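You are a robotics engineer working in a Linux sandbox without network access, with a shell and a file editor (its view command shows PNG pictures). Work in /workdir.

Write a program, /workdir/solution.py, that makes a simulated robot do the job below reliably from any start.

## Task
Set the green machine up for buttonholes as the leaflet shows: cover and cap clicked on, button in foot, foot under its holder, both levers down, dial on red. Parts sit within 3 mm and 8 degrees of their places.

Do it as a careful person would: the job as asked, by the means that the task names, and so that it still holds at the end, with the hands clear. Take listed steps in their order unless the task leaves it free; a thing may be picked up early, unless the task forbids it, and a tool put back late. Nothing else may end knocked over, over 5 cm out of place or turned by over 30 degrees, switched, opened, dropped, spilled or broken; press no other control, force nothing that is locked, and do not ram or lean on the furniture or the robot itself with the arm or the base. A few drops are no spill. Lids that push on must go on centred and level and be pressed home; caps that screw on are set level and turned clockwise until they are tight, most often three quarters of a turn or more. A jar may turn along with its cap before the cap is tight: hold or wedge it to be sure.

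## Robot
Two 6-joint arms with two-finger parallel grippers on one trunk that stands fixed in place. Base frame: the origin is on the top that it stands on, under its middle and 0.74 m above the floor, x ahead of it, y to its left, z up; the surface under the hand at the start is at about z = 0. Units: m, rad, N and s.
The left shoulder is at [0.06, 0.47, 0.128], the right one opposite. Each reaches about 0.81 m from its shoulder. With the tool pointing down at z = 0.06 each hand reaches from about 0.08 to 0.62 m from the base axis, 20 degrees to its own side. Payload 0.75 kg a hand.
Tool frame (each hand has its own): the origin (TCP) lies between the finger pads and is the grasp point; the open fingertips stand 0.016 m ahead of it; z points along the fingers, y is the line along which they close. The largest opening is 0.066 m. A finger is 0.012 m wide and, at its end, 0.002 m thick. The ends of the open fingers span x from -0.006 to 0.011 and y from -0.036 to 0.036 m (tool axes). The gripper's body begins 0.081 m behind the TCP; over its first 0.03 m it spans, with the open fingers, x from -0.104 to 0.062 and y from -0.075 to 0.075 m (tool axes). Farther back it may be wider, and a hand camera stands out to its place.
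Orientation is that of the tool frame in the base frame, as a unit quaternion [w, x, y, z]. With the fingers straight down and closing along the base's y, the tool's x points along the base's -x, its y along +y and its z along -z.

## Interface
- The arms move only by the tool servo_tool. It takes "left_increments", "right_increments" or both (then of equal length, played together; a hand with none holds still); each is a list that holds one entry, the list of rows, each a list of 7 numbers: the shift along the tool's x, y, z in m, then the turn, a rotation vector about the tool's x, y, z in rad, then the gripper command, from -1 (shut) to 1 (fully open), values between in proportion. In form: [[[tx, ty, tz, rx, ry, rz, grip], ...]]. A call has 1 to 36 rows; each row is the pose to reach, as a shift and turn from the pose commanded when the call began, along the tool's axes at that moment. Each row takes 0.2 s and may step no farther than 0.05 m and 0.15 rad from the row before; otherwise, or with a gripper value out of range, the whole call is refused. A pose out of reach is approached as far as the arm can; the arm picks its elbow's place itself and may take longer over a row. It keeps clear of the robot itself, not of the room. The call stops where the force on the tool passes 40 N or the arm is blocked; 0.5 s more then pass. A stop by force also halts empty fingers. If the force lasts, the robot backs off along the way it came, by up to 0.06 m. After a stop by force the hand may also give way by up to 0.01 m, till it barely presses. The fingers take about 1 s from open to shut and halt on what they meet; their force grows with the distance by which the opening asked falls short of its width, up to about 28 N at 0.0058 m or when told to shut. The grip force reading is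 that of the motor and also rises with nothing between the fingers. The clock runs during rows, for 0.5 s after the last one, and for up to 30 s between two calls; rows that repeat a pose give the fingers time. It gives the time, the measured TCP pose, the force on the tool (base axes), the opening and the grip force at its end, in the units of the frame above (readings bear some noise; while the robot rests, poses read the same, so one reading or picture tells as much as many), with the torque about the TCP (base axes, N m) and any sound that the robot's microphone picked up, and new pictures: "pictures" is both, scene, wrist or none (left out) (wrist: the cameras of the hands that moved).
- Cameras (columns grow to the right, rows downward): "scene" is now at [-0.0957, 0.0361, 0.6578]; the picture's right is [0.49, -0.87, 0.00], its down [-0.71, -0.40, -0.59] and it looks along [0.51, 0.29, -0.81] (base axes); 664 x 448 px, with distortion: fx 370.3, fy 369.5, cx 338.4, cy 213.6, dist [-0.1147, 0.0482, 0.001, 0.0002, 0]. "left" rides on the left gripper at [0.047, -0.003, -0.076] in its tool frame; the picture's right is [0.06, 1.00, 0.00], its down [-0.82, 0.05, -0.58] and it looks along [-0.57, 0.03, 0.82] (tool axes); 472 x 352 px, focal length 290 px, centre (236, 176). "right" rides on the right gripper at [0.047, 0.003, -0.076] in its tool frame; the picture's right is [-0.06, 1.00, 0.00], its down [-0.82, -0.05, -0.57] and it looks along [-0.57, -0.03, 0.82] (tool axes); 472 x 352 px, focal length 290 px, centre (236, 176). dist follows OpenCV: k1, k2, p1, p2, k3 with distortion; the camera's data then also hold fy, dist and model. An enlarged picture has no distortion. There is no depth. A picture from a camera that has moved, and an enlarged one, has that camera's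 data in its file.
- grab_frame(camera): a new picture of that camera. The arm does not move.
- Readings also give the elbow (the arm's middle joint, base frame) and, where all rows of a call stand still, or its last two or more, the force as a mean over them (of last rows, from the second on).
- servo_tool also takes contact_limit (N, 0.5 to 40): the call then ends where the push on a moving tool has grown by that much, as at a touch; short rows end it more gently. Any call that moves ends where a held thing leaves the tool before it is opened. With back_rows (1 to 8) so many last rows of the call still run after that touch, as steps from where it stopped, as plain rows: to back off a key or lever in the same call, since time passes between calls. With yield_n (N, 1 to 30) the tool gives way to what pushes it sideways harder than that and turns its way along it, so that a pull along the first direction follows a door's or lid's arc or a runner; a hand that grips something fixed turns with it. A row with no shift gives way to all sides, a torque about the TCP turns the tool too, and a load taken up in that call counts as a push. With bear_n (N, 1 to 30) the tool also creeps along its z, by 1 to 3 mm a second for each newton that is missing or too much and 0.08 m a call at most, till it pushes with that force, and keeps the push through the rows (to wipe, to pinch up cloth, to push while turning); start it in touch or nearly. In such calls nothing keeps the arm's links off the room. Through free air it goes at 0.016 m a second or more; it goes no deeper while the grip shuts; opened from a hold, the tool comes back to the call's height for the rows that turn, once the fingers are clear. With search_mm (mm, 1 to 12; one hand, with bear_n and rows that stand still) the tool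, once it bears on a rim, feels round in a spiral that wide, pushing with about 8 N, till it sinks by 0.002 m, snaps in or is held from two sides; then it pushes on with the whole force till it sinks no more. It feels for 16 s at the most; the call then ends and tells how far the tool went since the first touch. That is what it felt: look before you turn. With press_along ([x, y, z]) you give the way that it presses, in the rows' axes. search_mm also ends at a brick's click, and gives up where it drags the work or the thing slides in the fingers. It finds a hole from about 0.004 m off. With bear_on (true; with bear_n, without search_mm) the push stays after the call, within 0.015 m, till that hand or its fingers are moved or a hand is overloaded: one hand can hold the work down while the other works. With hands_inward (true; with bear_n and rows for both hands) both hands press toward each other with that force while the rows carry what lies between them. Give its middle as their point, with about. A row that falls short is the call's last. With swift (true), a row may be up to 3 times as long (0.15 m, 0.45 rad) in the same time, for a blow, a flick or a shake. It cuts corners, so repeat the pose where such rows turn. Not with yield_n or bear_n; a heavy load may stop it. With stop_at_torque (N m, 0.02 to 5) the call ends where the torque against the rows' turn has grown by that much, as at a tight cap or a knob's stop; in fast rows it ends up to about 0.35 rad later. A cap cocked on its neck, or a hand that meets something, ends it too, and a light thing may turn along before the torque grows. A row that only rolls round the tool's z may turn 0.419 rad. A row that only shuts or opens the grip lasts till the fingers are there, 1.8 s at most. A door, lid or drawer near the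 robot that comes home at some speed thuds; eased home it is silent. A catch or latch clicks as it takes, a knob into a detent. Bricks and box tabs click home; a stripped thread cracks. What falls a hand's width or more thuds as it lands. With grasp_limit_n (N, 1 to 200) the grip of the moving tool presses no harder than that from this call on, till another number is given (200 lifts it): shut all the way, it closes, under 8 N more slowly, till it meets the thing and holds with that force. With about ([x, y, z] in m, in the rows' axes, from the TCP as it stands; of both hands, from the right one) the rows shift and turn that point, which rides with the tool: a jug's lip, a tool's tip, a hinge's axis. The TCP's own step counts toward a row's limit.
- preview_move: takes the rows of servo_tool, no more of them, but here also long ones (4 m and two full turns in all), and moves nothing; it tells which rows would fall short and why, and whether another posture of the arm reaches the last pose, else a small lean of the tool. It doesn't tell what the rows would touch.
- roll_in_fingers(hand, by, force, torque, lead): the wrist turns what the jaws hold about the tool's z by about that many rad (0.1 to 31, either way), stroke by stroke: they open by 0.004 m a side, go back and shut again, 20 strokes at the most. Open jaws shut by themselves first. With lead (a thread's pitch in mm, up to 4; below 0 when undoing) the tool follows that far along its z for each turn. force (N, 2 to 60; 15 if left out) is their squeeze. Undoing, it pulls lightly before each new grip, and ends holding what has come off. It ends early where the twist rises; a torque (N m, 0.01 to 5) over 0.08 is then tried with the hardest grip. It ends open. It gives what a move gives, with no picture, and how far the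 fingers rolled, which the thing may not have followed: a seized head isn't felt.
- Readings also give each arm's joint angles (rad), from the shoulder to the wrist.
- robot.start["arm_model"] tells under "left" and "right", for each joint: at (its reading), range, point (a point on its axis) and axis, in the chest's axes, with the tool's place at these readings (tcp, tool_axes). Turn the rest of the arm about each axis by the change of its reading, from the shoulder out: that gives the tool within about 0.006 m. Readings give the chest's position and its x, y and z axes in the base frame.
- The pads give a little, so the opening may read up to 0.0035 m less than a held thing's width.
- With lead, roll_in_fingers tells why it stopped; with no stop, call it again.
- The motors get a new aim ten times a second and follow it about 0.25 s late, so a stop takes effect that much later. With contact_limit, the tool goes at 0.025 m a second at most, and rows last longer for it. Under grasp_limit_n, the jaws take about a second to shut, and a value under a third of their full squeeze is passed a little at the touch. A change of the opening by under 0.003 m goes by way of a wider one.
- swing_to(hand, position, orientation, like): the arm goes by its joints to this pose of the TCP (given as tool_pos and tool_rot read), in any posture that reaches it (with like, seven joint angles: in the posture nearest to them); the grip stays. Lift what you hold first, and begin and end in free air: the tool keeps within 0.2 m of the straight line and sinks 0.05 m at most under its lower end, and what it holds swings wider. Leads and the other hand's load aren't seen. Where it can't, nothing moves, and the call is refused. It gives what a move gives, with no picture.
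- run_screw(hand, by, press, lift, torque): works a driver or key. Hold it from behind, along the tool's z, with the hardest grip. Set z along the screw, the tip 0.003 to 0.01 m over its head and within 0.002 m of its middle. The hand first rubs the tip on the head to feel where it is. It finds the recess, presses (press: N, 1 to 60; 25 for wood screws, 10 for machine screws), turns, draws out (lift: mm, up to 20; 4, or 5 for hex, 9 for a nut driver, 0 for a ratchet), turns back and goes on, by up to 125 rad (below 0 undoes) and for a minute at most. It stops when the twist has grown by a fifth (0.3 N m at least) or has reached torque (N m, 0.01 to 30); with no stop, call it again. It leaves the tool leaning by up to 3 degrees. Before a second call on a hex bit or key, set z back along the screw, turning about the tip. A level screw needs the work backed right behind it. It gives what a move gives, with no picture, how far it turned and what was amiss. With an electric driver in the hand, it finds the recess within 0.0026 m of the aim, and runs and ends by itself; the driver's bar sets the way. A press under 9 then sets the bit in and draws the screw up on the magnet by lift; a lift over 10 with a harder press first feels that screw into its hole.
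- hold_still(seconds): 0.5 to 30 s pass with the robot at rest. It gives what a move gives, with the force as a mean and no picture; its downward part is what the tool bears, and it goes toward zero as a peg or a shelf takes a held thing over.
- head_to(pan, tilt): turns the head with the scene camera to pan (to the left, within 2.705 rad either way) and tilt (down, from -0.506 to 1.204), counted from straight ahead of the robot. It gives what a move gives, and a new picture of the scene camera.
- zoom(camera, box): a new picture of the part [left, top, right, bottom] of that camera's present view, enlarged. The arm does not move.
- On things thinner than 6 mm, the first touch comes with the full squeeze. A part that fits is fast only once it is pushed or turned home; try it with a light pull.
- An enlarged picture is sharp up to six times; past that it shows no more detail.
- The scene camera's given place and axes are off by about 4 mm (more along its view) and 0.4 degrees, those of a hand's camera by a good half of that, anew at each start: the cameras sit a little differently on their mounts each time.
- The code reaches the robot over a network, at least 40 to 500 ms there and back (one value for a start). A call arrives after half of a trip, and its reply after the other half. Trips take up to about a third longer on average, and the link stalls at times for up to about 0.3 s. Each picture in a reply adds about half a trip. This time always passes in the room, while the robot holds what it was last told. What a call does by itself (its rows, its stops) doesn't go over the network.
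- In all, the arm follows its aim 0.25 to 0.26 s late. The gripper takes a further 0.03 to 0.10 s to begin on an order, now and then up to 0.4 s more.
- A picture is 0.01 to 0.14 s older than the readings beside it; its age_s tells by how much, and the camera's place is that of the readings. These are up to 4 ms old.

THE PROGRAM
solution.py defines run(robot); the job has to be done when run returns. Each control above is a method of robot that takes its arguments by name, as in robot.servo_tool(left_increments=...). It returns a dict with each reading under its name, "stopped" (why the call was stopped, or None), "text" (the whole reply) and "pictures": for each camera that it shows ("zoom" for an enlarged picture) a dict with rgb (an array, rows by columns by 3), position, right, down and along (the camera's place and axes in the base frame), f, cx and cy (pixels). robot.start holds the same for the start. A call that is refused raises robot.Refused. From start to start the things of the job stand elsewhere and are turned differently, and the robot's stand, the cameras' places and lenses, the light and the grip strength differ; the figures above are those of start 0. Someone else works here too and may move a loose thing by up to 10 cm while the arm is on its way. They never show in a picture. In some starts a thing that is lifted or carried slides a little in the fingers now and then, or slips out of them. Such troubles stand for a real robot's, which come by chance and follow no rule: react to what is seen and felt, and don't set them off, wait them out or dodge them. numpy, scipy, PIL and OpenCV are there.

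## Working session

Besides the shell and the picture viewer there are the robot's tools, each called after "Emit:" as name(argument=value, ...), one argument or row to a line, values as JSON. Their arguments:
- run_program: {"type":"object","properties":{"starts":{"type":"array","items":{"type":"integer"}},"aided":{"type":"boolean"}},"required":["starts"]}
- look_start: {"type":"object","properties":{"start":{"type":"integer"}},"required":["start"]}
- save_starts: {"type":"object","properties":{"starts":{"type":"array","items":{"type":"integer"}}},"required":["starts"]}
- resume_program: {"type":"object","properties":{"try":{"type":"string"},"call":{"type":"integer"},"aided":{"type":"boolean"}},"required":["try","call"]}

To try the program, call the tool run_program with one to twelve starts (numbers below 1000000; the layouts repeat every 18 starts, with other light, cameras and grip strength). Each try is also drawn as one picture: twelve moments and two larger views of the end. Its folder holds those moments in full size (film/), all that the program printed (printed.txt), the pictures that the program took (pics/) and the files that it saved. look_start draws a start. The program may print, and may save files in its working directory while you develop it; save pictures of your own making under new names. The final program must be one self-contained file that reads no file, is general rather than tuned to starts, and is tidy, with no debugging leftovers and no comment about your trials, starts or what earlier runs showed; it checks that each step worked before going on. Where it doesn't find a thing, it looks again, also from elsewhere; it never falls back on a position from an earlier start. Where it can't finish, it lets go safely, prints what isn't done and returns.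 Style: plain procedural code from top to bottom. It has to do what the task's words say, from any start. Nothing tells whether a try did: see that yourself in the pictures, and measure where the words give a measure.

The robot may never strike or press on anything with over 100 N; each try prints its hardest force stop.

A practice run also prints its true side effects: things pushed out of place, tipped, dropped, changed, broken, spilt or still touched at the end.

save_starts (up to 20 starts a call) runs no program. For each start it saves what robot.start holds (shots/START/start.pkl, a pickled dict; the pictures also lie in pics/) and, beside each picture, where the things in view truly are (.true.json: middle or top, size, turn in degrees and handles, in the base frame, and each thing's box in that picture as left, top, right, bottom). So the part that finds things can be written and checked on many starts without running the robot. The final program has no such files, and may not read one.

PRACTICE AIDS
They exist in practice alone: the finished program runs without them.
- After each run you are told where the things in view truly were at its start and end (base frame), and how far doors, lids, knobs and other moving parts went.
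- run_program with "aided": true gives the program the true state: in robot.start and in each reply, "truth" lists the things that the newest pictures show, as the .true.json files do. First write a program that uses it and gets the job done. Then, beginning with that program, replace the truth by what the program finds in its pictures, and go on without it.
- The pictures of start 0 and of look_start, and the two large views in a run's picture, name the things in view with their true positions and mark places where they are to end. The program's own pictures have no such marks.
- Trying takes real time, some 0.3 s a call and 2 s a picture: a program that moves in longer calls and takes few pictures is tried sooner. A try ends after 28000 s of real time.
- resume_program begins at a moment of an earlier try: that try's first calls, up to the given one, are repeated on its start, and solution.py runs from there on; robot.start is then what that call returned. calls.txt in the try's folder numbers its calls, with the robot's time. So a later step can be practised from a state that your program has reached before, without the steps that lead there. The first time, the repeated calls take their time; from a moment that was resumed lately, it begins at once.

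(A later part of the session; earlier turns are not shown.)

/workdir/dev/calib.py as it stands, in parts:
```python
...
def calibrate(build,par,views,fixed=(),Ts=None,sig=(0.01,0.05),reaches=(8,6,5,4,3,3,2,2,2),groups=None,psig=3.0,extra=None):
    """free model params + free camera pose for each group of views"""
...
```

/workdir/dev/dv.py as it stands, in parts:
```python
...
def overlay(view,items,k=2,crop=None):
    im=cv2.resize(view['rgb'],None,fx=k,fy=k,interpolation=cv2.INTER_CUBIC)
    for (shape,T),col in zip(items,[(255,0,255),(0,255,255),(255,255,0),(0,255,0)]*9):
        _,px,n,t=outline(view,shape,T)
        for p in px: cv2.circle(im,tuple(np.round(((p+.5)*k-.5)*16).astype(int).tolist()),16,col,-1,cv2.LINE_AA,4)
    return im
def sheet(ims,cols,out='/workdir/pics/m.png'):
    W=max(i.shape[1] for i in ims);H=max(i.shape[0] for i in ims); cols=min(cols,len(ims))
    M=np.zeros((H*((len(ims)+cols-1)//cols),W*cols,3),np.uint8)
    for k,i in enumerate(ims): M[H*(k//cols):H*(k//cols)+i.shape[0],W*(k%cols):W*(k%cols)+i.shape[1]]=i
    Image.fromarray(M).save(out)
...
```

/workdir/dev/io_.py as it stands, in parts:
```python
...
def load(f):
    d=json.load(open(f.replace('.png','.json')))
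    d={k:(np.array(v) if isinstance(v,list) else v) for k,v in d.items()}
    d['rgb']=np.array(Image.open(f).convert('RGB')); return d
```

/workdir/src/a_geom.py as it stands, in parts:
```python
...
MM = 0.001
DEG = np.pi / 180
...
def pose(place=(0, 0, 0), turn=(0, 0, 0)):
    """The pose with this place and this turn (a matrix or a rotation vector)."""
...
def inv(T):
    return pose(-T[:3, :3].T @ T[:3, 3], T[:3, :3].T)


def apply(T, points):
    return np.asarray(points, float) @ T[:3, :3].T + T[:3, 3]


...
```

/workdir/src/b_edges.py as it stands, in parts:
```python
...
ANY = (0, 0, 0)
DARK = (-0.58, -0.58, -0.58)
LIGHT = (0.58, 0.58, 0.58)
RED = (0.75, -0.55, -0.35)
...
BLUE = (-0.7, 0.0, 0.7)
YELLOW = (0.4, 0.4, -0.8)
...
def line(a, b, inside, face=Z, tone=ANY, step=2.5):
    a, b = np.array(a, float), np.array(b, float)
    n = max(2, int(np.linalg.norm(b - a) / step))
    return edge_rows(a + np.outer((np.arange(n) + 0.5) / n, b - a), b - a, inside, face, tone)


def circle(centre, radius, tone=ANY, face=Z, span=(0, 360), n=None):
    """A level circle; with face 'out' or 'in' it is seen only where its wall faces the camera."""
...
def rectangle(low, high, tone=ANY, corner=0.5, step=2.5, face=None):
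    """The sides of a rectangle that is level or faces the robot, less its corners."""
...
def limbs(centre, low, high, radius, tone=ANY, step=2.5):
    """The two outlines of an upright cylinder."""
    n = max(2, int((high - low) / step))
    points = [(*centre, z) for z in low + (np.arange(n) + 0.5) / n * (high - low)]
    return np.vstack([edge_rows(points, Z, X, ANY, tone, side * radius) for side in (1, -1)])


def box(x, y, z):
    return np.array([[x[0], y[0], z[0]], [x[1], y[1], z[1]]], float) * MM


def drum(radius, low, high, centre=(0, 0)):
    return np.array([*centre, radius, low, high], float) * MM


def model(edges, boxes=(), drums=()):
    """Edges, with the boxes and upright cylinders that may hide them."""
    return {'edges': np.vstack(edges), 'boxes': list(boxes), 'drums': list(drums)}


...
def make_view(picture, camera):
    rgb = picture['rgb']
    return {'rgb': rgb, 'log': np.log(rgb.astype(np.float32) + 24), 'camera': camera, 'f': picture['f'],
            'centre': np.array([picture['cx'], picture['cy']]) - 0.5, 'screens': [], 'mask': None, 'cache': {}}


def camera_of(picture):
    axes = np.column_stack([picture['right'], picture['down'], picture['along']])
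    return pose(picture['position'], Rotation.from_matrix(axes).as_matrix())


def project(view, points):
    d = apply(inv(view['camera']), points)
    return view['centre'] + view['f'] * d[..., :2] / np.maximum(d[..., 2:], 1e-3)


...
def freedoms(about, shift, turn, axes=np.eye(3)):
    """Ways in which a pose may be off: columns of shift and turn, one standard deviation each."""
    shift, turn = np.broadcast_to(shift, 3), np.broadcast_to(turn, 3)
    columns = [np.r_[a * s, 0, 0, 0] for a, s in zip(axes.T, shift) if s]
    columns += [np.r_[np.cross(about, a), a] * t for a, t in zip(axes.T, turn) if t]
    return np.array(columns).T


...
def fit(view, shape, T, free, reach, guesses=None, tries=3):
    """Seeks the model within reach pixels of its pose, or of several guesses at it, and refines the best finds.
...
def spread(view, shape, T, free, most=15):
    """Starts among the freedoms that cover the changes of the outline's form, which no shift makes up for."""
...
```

View /workdir/pics/m.png

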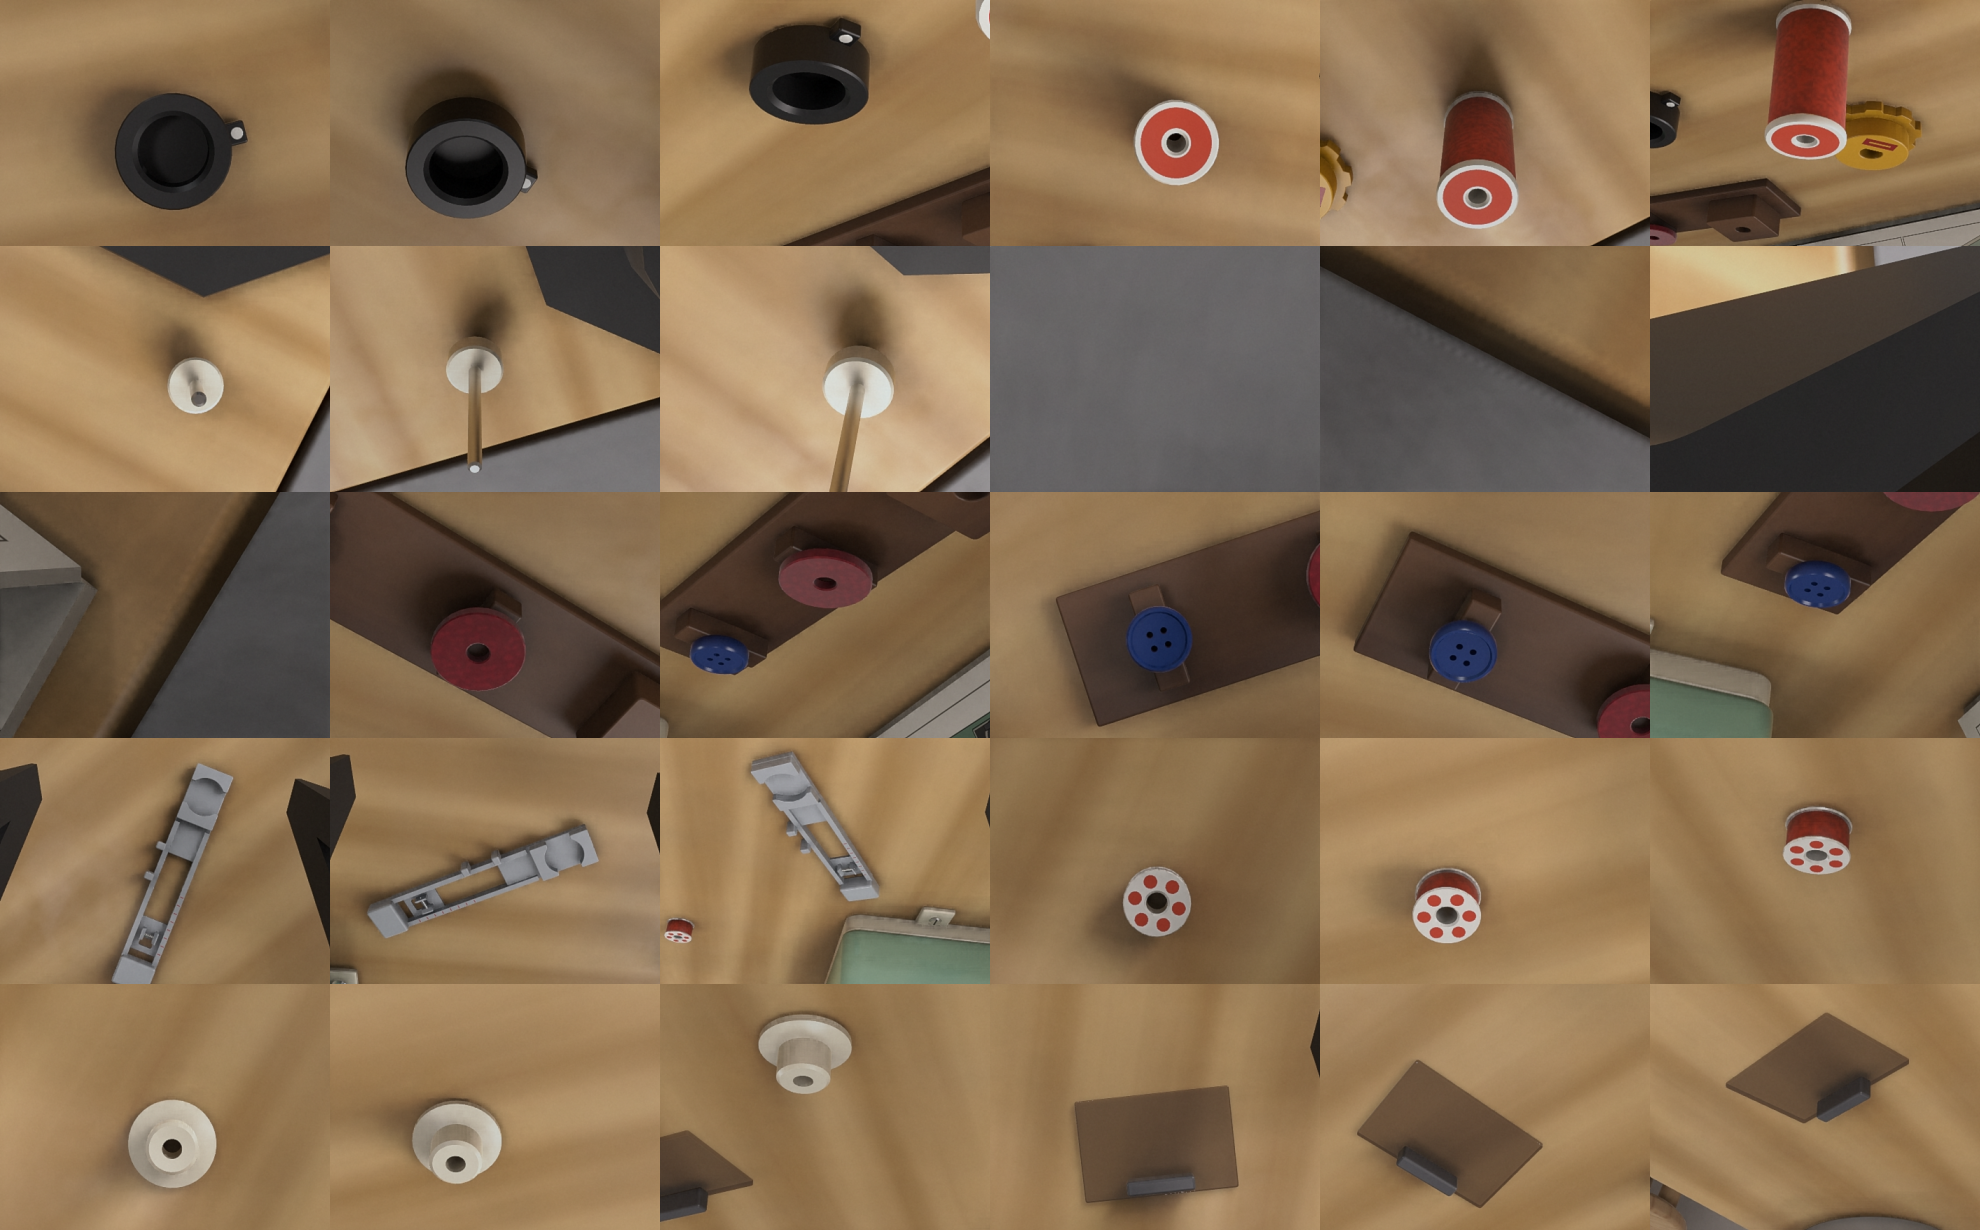

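```bash
cd /workdir/dev
cat > parts.py <<'E'
from calib import *
def O(p): return type('o',(),p)
def basket(p):
    g=O(p)
    return model([circle((0,0,14),g.r),circle((0,0,14),g.rc),circle((0,0,g.zi),g.ri),circle((0,0,0),17.5,DARK,'out'),limbs((0,0),1,13,17.5,DARK),
      circle((g.dx,0,g.dz),g.dr,LIGHT),line((18,g.w,g.dz),(g.tx,g.w,g.dz),-Y,Z,ANY,1),line((18,-g.w,g.dz),(g.tx,-g.w,g.dz),Y,Z,ANY,1),line((g.tx,-g.w,g.dz),(g.tx,g.w,g.dz),-X,Z,ANY,1)],drums=[drum(17,0,12)])
def reel(p):
    g=O(p)
    return model([circle((0,0,54),g.r),circle((0,0,54),g.r1,RED),circle((0,0,54),g.r2,tuple(-np.array(RED))),circle((0,0,g.zh),g.rh,DARK),limbs((0,0),4,50,g.rt,RED),circle((0,0,0),15,ANY,'out'),circle((0,0,g.zl),g.rt,ANY,'out')],drums=[drum(13.5,0,52)])
def spindle(p):
    g=O(p)
    return model([circle((0,0,g.z1),g.r),circle((0,0,g.z0),13,ANY,'out'),limbs((0,0),25,88,g.rr),circle((0,0,90),g.rt),limbs((0,0),1,11,g.rp,ANY,1),limbs((0,0),13,21,13,ANY,1)],drums=[drum(12.5,12.5,21),drum(2,22,88)])
def felt(p):
    g=O(p); return model([circle((0,0,4),g.r),circle((0,0,4),g.ri,DARK),circle((0,0,0),14,ANY,'out')])
def button(p):
    g=O(p); return model([circle((0,0,g.z),g.r,BLUE),circle((0,0,g.zi),g.ri)]+[circle((g.d*np.cos(a),g.d*np.sin(a),g.zh),g.rh,DARK,n=8) for a in g.a/10+np.arange(4)*np.pi/2])
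def bobbin(p):
    g=O(p); return model([circle((0,0,12),g.r),circle((0,0,12),g.ri,DARK),circle((0,0,0),g.r,ANY,'out'),limbs((0,0),1.5,10.5,g.rt,RED,1.5)]+[circle((g.d*np.cos(a),g.d*np.sin(a),12),g.rd,RED,n=10) for a in g.a/10+np.arange(6)*np.pi/3],drums=[drum(9.5,0,11.5)])
def cap(p):
    g=O(p); return model([circle((0,0,g.z),g.r),circle((0,0,0),14,ANY,'out'),circle((0,0,15),g.r1),circle((0,0,15),g.ri,DARK),limbs((0,0),4,14,g.r2,ANY,1.5)],drums=[drum(7.5,2,14.5)])
def cover(p):
    g=O(p); return model([rectangle((-g.a,-g.b,g.t),(g.a,g.b,g.t),DARK,1),rectangle((-g.c,g.y0,11),(g.c,g.y1,11),ANY,1,1.5)]+[line((-g.c,y,g.t),(g.c,y,g.t),-n,n,ANY) for y,n in((g.y0,-Y),(g.y1,Y))],[box((-12,12),(g.y0+.5,g.y1-.5),(2,10.5))])
def cam(p):
    g=O(p); return model([circle((0,0,15),g.r),circle((0,0,15),g.ri,DARK,span=(-45,225)),line((-3.5,g.f,15),(3.5,g.f,15),Y,Z,DARK,1),rectangle((-g.lx,g.y0,15),(g.lx,g.y1,15),(0.2,-0.9,0.35),0.3,1.5),circle((0,0,g.zb),g.r,ANY,'out')]
      +[circle((0,0,g.zb),g.rt,YELLOW,span=(a-6,a+6),n=4) for a in g.a*6+np.arange(10)*36]+[circle((0,0,g.zb),g.rb,YELLOW,span=(a+11,a+25),n=4) for a in g.a*6+np.arange(10)*36],drums=[drum(17.5,0,14.5)])
L=pickle.load(open('../runs/008_start4/log.pkl','rb'))
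spec={'black bobbin basket':(basket,dict(r=17,rc=12.3,zi=12.5,ri=10.7,dx=20,dz=5,dr=1.8,w=3.2,tx=22.5),0),
'silk reel':(reel,dict(r=15,r1=12.6,r2=5.2,zh=52.5,rh=3.5,rt=14.3,zl=2.5),0),
'long spool spindle':(spindle,dict(z1=21,z0=12,r=13,rr=2.7,rt=1.7,rp=3.7),0),
'red felt washer':(felt,dict(r=14,ri=3.4),14),
'coat button':(button,dict(z=3.5,r=10,zi=5,ri=8,d=3,zh=4,rh=1,a=7.85),14),
'plastic bobbin':(bobbin,dict(r=10.2,ri=3.2,rt=9.5,d=6.7,rd=2.1,a=0),0),
'reel cap':(cap,dict(z=2.5,r=14,r1=7.7,ri=3,r2=8),0),
'smoked well cover':(cover,dict(a=32.5,b=21.5,t=2.5,c=13,y0=-20,y1=-14),0)}
if __name__=='__main__':
  ims=[]
  for n,(b,par,z) in spec.items():
    es=[e for e in L[1:] if e['tag']==n][(1 if 'felt' in n else 0):]; t=es[0]['truth']
    T=pose([*t['centre'][:2],z*MM],Z*t['yaw']*DEG)
    if 'basket' in n: T=T@pose([-0.0025,0,0])
    vs=[]
    for e in es:
        p=e['pics'][0]; v=make_view(p,camera_of(p)); fr=freedoms(v['camera'][:3,3],0.006,0.03)
        F,m,_=fit(v,b(par),T,fr,110,spread(v,b(par),T,fr),8); v['camera']=T@inv(F)@v['camera']; vs.append(v); print(n,round(m,2),end=' ')
    par=calibrate(b,par,vs,Ts=[T]*len(vs),sig=(0.004,0.02),psig=1.0,reaches=(6,5,4,3,3,2,2))
    for v in vs[-2:]:
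        c=project(v,apply(T,[0,0,t['size'][2]/2]))*1.3; im=overlay(v,[(b(par),T)],1.3); im=cv2.getRectSubPix(im,(330,330),tuple(map(float,c))); ims.append(im)
  sheet(ims,6)
E
python3 parts.py
```

```text
black bobbin basket 0.6 black bobbin basket 0.79 black bobbin basket 0.73 median resid 0.26
r=17.24, rc=12.18, zi=12.61, ri=10.67, dx=20.20, dz=5.28, dr=1.92, w=3.53, tx=22.83
silk reel 0.78 silk reel 0.73 silk reel 0.71 median resid 0.18
r=14.94, r1=12.78, r2=5.43, zh=52.94, rh=3.46, rt=14.63, zl=2.16
long spool spindle 0.86 long spool spindle 0.86 long spool spindle 0.82 median resid 0.13
z1=20.61(±0.6), z0=12.58(±0.6), r=13.01, rr=2.71, rt=1.77, rp=3.70(±1.0)
red felt washer 0.81 red felt washer 0.7 median resid 0.25
r=13.99, ri=3.54
coat button 0.87 coat button 0.57 coat button 0.48 median resid 0.27
z=3.54(±0.6), r=9.95, zi=5.29(±0.6), ri=7.96, d=3.10, zh=3.68(±0.6), rh=0.90, a=7.75
plastic bobbin 0.8 plastic bobbin 0.69 plastic bobbin 0.59 median resid 0.23
r=10.01, ri=3.15, rt=9.40, d=6.73, rd=1.95, a=-0.08
reel cap 0.79 reel cap 0.6 reel cap 0.58 median resid 0.13
z=2.77, r=14.22, r1=7.11, ri=3.00, r2=8.15
smoked well cover 0.74 smoked well cover 0.79 smoked well cover 0.77 median resid 0.16
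a=32.71(±0.3), b=21.84, t=2.53, c=13.07(±0.3), y0=-19.14, y1=-13.36
```

View /workdir/pics/m.png

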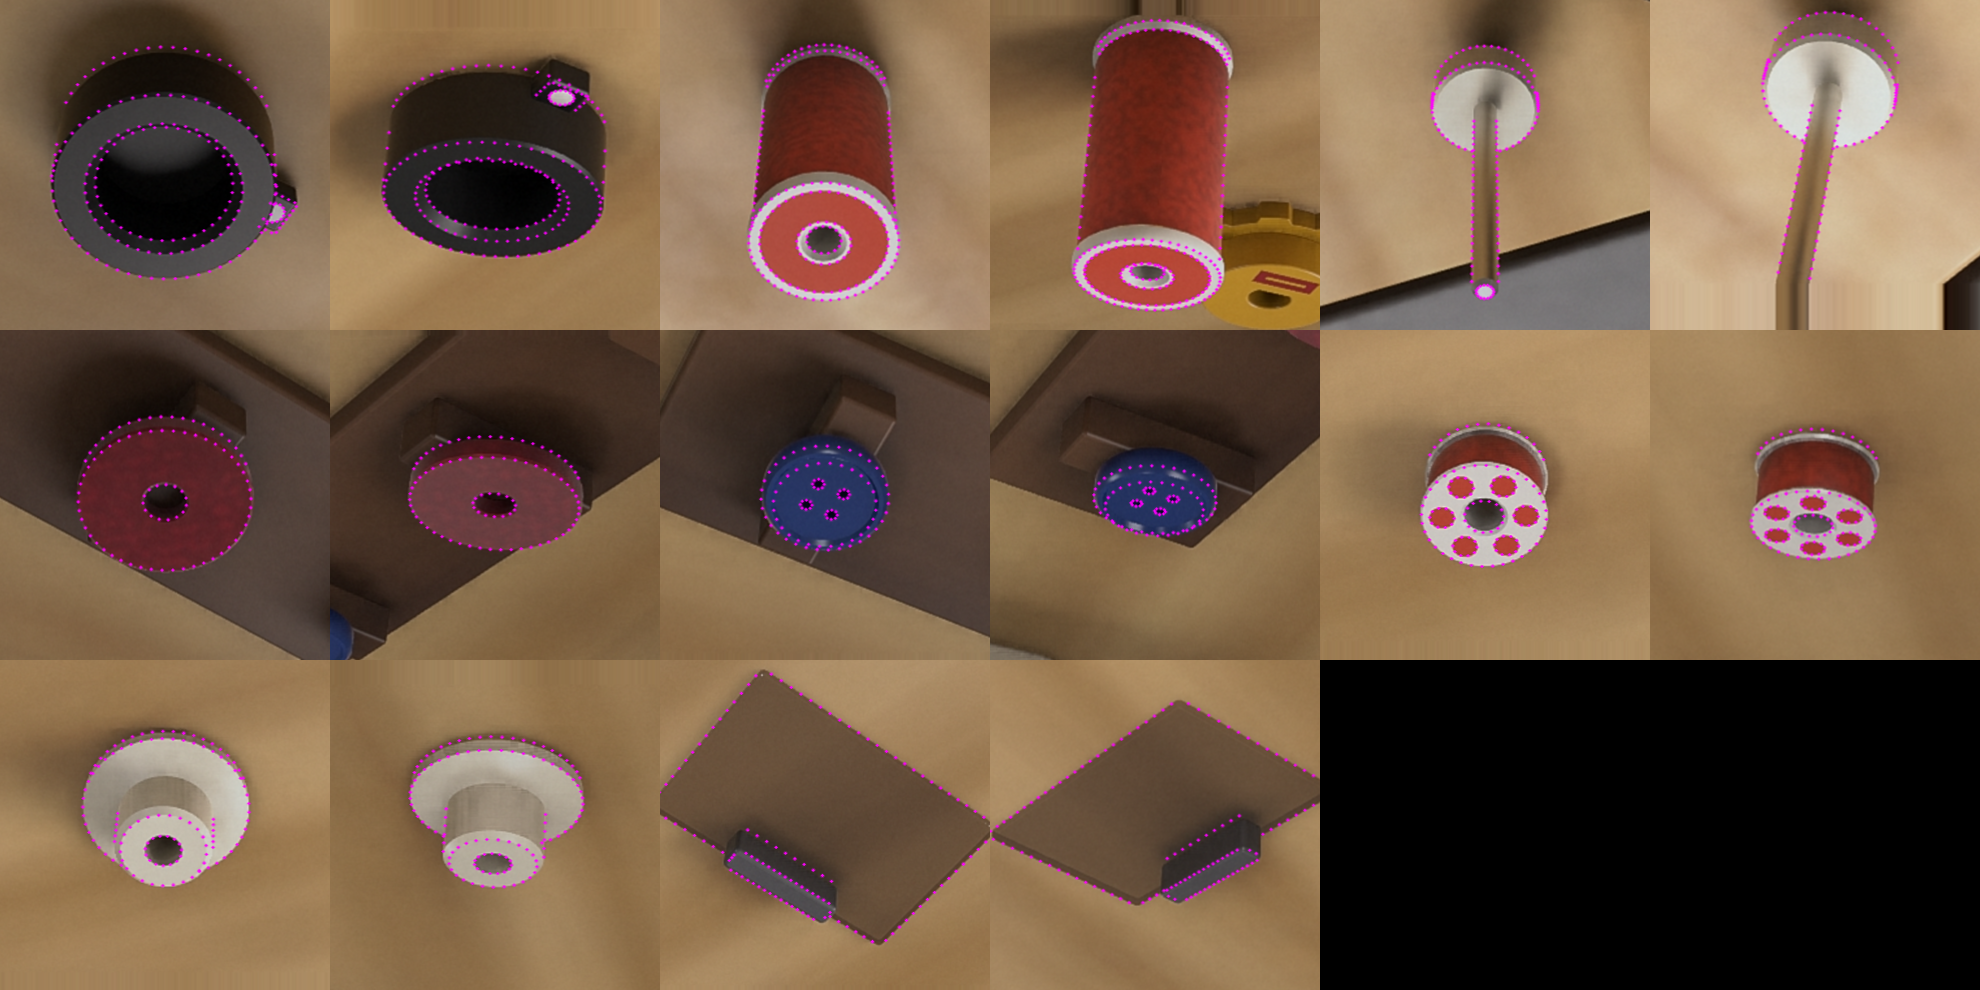

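```bash
cd /workdir; ls; wc -l src/* dev/*.py; ls runs
```

```text
dev
pics
runs
shots
solution.py
src
start0
   62 src/a_geom.py
  283 src/b_edges.py
   40 src/c_kin.py
   14 dev/an1.py
   46 dev/ba0.py
   47 dev/base.py
   34 dev/base2.py
   38 dev/calib.py
   32 dev/dv.py
   36 dev/fing.py
    6 dev/io_.py
   33 dev/mach.py
   16 dev/mont.py
    7 dev/o1.py
    4 dev/o2.py
   48 dev/parts.py
   28 dev/t.py
   18 dev/tri.py
  792 total
002_start0
003_start0
004_start1
005_start5
005_start6
006_start0
006_start13
007_start0
007_start13
008_start15
008_start4
```

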